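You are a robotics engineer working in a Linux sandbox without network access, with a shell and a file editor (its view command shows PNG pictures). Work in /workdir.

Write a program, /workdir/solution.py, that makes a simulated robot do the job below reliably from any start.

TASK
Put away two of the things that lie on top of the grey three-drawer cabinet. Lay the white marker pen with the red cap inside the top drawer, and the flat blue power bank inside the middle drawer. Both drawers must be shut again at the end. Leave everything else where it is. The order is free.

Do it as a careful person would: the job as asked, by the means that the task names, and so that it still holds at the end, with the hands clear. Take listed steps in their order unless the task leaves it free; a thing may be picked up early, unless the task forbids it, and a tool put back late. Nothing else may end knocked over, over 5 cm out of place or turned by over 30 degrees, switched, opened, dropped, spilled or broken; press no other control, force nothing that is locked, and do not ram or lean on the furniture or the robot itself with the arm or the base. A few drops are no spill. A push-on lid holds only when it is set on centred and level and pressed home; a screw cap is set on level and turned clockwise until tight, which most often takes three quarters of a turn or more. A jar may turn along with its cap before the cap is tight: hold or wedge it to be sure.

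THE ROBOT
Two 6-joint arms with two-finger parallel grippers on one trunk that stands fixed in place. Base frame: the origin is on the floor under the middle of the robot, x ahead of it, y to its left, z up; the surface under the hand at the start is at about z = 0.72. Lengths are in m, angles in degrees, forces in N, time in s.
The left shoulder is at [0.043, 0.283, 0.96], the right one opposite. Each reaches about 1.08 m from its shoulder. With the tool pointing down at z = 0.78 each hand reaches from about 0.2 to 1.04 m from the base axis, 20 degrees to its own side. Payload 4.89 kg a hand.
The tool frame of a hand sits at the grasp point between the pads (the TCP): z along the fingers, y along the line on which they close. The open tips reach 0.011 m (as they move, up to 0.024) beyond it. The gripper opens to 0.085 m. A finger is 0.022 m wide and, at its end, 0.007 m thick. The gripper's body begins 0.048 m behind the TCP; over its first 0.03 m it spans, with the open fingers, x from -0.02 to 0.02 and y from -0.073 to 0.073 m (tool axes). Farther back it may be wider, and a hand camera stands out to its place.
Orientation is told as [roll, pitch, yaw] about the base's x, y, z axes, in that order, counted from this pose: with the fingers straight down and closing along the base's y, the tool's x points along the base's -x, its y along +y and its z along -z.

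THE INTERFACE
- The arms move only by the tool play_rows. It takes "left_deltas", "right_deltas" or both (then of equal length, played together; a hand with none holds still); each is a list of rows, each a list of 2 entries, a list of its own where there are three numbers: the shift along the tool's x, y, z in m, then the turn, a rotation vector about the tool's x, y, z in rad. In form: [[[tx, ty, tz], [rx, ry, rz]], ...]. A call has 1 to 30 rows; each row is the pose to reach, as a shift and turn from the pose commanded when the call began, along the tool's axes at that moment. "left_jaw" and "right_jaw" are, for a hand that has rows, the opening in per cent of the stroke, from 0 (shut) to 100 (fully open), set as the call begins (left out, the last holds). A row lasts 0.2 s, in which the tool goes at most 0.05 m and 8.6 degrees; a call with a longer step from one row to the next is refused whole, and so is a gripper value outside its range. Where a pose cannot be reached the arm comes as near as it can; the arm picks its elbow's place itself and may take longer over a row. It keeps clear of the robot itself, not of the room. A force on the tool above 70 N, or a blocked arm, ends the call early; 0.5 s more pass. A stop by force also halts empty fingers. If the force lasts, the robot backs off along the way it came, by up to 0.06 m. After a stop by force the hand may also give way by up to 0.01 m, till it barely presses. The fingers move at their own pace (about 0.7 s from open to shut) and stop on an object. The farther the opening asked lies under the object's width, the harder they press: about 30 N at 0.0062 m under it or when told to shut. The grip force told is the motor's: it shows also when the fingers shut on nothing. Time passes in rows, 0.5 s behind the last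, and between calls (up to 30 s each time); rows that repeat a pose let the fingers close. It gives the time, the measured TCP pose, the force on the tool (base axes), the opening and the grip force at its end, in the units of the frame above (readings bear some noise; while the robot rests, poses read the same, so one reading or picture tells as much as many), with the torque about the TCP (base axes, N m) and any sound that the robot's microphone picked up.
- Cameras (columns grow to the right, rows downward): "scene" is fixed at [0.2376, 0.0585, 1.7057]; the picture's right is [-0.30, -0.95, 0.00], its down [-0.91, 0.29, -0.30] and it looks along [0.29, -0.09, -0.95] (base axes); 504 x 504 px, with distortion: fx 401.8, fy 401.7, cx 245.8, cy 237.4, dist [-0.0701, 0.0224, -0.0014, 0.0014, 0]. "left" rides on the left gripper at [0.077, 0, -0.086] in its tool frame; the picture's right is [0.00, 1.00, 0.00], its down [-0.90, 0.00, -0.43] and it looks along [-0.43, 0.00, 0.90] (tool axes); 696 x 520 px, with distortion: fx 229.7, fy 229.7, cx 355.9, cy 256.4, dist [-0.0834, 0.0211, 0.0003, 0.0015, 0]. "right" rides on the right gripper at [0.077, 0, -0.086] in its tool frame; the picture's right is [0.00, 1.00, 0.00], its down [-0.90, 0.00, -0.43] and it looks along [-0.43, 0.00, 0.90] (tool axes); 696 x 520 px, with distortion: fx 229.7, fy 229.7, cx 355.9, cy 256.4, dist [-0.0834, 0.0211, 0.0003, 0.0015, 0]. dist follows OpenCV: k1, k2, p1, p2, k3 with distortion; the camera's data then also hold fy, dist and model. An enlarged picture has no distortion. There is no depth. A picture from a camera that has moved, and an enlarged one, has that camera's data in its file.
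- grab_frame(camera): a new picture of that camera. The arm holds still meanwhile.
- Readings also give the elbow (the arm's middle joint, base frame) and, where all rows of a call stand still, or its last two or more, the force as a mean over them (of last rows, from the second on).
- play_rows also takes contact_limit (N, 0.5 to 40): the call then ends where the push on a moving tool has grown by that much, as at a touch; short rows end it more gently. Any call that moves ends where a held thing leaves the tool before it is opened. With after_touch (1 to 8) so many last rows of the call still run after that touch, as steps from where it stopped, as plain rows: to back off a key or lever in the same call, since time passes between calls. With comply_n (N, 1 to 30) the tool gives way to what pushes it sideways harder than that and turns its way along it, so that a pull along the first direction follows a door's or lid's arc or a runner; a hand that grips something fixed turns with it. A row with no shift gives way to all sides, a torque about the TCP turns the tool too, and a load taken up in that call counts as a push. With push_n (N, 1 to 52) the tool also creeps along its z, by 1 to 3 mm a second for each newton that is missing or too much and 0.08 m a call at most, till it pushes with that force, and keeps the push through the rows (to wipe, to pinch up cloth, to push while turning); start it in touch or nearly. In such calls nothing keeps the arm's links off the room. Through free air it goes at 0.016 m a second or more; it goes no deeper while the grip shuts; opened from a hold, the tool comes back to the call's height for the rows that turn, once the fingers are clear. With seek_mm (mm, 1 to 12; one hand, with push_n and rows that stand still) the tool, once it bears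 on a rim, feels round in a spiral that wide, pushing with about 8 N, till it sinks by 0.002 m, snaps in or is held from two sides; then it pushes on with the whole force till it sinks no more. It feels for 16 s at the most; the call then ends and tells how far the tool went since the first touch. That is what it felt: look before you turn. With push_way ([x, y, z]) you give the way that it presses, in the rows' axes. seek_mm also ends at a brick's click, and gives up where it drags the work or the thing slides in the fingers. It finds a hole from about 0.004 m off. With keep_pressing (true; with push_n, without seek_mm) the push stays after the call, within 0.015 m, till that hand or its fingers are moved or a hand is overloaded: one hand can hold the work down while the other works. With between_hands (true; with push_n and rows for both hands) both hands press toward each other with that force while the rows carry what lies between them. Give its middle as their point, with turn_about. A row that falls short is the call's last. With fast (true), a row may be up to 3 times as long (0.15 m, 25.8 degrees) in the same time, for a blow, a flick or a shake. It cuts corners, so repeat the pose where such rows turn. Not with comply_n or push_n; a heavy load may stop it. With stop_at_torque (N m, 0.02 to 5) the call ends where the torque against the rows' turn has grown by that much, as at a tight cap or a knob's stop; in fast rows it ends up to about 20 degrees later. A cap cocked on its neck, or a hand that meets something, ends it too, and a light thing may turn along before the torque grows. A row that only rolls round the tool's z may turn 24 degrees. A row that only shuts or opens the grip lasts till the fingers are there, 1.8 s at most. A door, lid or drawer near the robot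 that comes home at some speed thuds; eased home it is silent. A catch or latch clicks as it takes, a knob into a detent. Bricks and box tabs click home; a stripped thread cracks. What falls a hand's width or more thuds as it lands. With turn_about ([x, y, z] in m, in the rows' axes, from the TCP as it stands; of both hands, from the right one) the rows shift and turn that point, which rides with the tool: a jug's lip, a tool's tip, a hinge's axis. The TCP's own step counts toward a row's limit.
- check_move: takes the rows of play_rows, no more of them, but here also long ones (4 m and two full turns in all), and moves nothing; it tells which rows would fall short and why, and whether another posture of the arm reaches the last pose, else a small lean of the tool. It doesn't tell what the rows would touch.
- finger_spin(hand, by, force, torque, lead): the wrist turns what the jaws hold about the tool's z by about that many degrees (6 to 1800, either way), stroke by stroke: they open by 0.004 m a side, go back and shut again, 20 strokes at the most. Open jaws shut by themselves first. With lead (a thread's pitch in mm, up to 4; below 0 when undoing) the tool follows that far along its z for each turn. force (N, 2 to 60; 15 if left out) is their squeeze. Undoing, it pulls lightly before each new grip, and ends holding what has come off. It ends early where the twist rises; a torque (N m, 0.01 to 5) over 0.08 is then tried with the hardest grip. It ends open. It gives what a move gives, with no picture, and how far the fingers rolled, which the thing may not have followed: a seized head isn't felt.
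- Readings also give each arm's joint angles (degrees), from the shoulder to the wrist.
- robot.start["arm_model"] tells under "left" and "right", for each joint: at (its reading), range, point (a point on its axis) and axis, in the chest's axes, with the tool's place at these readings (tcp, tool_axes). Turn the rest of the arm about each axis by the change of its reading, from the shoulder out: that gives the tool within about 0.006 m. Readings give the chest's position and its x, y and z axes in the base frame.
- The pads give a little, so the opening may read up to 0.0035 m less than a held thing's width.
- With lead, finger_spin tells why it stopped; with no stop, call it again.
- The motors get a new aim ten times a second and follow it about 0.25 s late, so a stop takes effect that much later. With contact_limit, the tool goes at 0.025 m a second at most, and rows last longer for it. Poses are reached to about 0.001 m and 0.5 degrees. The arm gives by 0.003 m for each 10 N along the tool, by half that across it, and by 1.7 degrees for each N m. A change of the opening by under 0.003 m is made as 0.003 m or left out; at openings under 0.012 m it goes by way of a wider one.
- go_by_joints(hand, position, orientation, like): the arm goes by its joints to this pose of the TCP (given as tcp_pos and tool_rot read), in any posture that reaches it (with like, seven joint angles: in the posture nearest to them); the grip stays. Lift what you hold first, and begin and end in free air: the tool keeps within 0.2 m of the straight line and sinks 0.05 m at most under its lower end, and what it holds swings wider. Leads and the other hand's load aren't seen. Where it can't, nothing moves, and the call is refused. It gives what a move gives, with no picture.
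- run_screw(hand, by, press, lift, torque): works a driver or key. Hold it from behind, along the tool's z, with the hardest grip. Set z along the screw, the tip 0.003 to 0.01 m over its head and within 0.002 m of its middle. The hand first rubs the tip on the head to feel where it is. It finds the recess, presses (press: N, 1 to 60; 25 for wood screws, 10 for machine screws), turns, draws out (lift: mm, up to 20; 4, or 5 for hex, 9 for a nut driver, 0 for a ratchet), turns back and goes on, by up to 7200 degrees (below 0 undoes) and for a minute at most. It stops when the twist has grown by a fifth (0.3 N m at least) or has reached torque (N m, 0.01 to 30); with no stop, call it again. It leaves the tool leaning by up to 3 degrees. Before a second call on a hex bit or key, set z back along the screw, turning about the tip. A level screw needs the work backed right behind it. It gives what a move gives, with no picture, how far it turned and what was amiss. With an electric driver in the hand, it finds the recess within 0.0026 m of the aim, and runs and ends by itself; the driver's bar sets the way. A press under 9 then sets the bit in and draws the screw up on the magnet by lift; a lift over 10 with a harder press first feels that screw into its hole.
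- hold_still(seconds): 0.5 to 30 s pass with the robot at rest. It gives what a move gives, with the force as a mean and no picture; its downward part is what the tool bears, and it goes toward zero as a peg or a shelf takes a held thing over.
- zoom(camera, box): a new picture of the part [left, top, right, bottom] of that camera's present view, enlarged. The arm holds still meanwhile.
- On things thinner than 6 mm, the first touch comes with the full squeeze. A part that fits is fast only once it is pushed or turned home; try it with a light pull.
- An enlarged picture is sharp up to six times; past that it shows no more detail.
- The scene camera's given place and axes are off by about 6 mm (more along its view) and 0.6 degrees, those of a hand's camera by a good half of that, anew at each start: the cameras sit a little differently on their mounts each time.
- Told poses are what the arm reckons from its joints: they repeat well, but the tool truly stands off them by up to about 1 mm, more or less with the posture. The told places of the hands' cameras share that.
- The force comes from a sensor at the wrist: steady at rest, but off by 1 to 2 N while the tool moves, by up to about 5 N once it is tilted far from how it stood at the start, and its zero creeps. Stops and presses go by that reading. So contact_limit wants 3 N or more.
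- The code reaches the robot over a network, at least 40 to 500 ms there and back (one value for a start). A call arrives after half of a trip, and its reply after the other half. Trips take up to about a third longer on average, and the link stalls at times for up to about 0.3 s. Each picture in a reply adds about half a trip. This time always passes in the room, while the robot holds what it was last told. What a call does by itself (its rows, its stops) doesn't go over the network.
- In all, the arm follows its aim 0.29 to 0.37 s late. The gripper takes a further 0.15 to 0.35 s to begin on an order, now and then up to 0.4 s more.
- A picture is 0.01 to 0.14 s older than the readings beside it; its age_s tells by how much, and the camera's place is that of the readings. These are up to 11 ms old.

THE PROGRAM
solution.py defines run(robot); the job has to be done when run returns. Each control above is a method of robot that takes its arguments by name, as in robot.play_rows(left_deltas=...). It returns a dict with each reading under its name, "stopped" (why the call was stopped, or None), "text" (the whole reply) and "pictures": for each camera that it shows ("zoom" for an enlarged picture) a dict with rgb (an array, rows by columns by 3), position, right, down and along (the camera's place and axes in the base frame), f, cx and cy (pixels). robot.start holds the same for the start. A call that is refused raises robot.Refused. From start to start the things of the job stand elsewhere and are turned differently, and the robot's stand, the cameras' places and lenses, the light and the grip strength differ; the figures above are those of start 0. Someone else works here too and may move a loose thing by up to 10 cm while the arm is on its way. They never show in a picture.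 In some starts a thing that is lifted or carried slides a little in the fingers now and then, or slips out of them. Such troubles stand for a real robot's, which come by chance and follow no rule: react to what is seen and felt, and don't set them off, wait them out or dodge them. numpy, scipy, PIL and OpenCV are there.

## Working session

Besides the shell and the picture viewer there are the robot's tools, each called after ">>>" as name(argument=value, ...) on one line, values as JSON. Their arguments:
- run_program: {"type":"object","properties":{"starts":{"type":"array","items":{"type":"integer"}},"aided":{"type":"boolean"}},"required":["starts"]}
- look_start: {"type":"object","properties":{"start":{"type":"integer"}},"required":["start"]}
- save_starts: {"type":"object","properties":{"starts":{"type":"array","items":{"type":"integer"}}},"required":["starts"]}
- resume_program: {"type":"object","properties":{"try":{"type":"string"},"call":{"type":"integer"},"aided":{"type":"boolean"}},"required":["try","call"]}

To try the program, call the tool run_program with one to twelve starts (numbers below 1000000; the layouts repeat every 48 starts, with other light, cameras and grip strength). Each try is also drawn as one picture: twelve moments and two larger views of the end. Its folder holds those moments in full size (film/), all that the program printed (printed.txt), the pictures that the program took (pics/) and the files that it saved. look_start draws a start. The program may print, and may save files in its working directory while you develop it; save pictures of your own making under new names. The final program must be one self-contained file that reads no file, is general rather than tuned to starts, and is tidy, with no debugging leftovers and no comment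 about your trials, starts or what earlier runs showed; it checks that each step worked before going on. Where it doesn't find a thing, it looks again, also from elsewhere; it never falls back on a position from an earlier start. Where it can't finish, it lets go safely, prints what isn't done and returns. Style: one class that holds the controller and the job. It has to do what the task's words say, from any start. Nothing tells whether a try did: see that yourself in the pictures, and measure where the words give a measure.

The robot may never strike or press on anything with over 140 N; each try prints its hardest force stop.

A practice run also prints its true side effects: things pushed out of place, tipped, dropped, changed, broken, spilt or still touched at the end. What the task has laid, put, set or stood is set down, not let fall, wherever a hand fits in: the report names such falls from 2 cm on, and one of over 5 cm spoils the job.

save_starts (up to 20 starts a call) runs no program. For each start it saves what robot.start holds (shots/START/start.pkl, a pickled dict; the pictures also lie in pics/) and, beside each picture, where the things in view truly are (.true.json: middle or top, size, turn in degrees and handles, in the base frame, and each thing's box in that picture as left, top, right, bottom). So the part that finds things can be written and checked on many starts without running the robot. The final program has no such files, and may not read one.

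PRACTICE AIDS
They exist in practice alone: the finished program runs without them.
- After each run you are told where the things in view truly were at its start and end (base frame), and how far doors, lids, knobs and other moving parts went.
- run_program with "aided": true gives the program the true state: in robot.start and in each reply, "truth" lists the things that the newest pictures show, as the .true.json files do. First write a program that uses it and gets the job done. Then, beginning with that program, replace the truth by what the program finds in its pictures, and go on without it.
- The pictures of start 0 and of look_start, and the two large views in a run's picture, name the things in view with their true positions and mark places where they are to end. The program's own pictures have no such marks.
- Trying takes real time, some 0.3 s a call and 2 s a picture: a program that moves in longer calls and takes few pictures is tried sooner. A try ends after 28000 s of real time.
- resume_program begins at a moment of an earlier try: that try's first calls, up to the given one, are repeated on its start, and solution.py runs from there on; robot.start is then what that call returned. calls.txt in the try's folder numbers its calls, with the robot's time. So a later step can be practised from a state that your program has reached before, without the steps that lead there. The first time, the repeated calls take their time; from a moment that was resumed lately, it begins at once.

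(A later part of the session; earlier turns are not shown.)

View /workdir/dev/chkA.png

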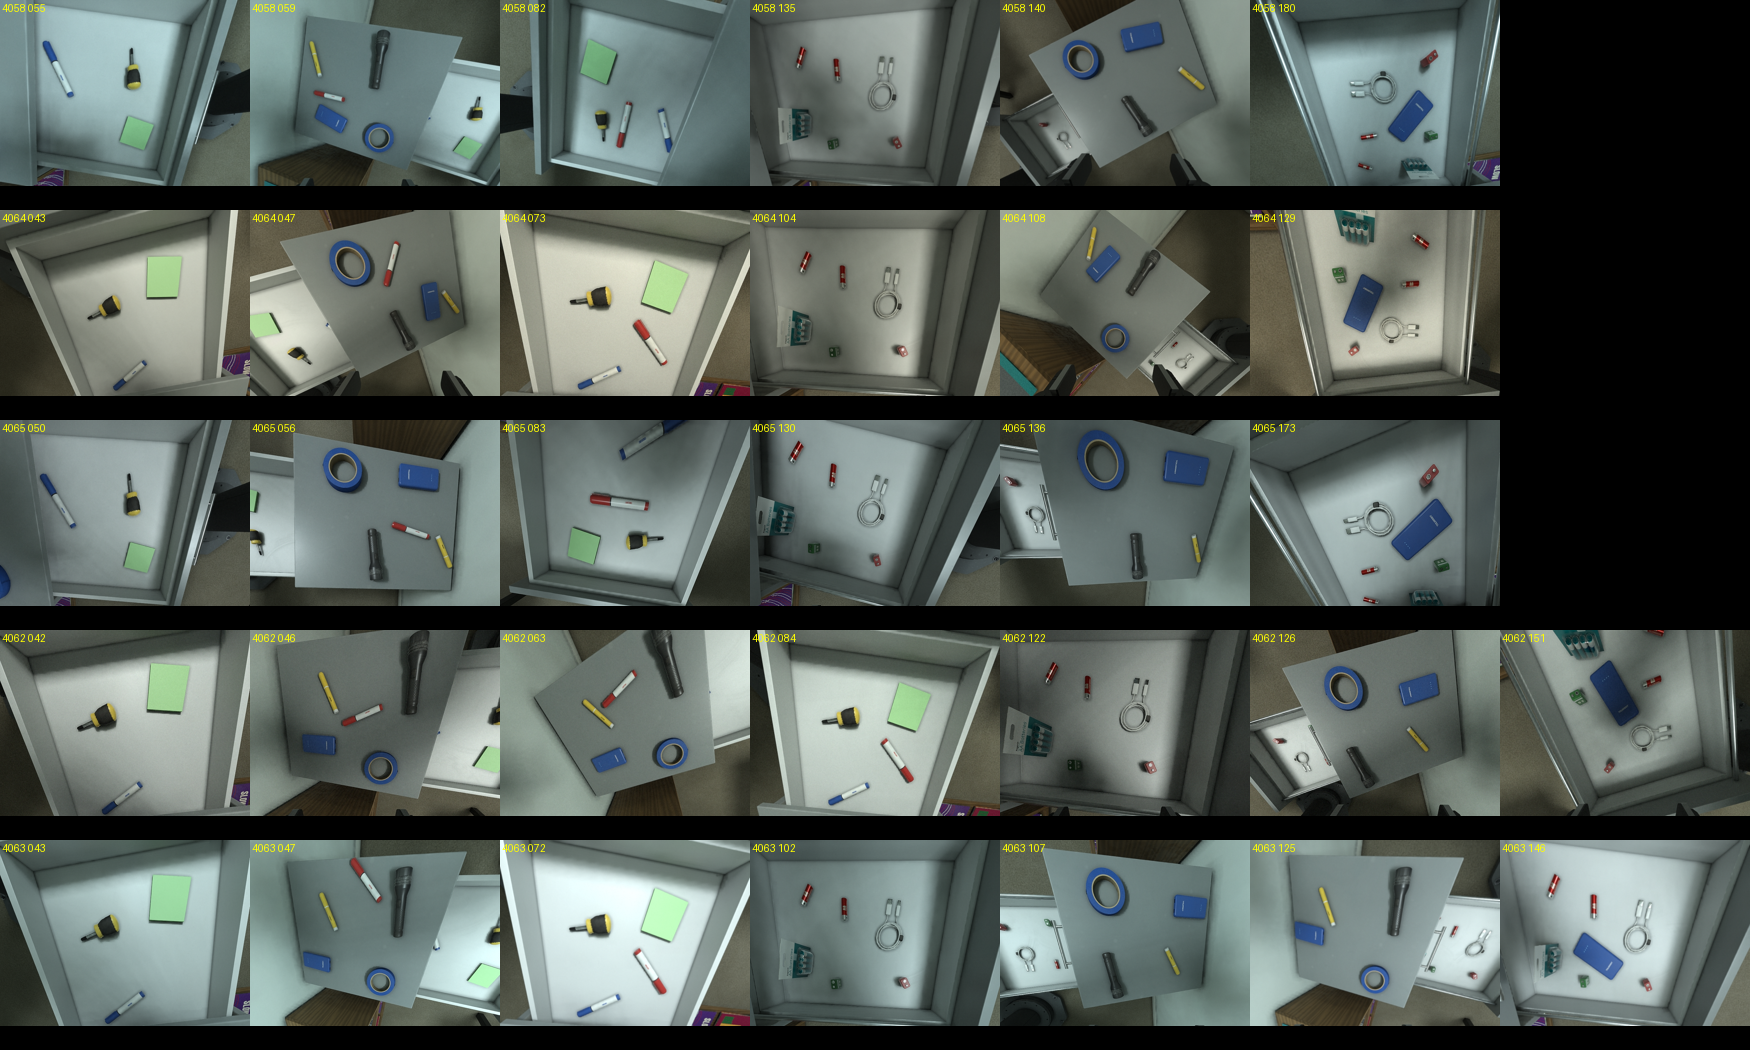

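View /workdir/dev/chkB.png

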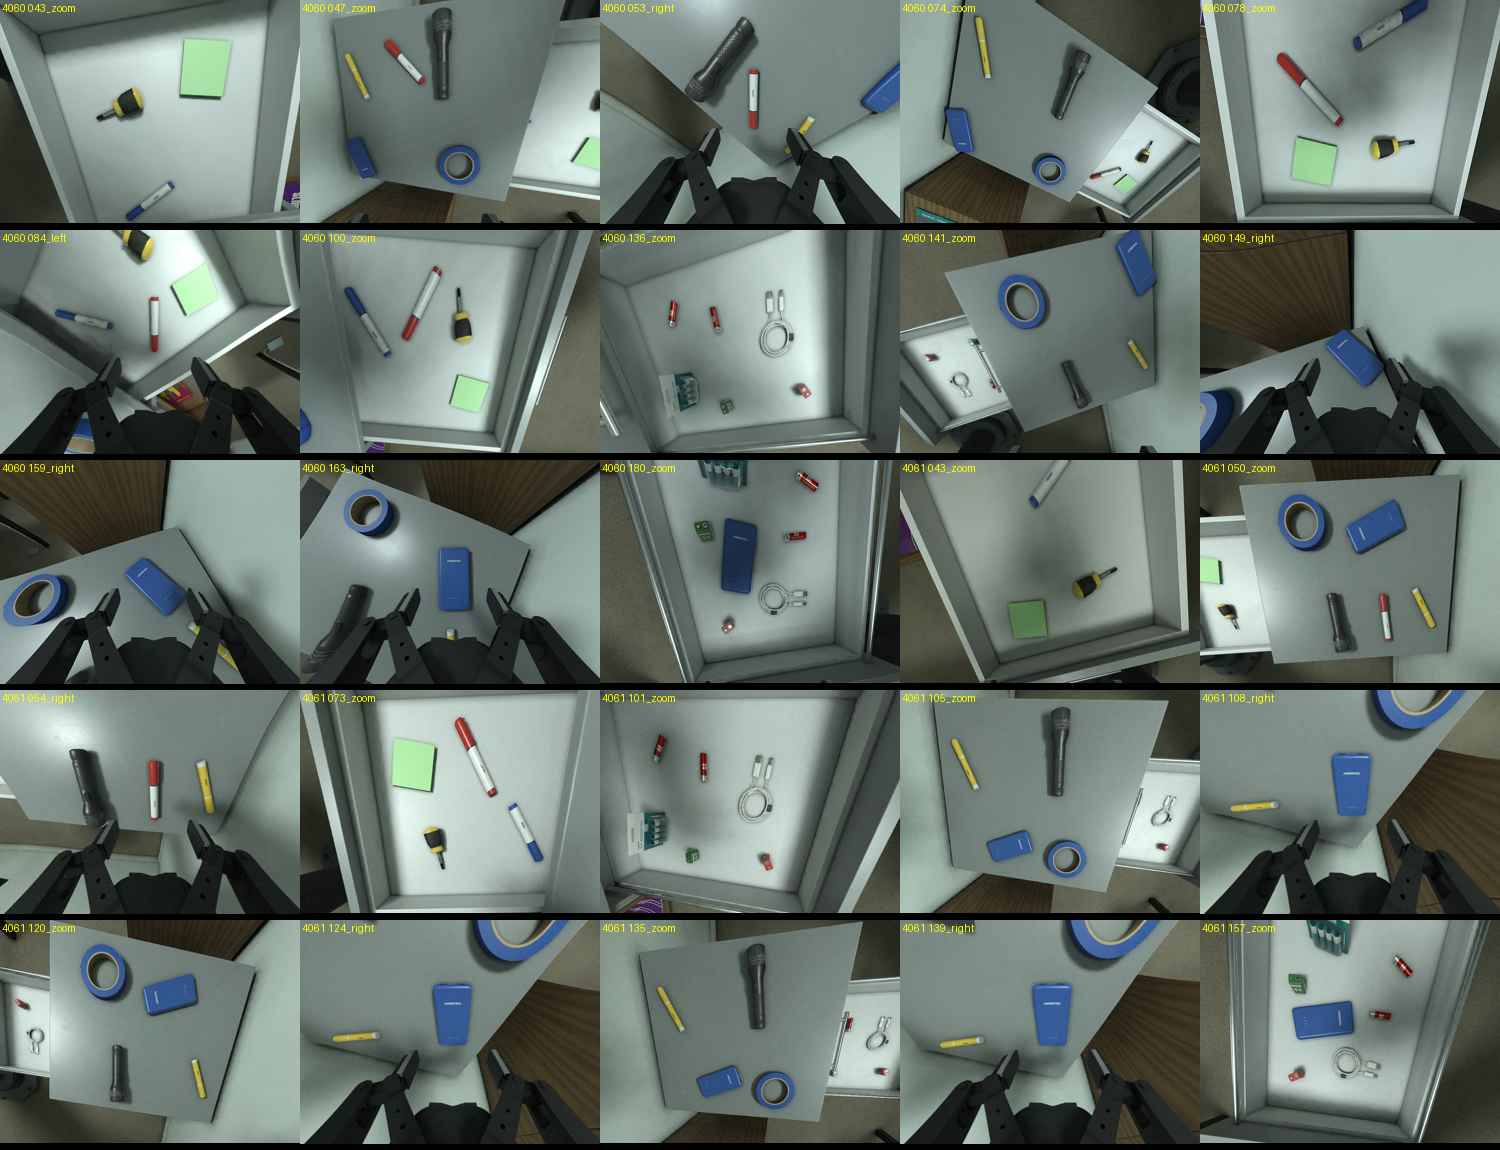

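```bash
cd /workdir; cmp solution.py runs/018_start4067/solution.py && cmp solution.py runs/017_start3024/solution.py && echo same; grep -nE "open\(|pickle|truth|imwrite|import os|DROP" solution.py; grep -c "" solution.py; grep -H . runs/01[78]_start*/printed.txt | cut -c1-130
```

```text
same
1231
runs/017_start3033/printed.txt:Trouble: stopped in row 6 (right hand): the held thing left the tool; the commanded pose is now the
runs/017_start3033/printed.txt:Trouble: the fingers missed the power bank.
runs/017_start3039/printed.txt:Trouble: the fingers missed the power bank.
runs/018_start4060/printed.txt:Trouble: the marker slipped from the fingers.
runs/018_start4061/printed.txt:Trouble: stopped in row 8 (right hand): the held thing left the tool; the commanded pose is now the
runs/018_start4061/printed.txt:Trouble: stopped in row 9 (right hand): the held thing left the tool; the commanded pose is now the
runs/018_start4062/printed.txt:Trouble: the fingers missed the marker.
runs/018_start4063/printed.txt:Trouble: the fingers missed the power bank.
```

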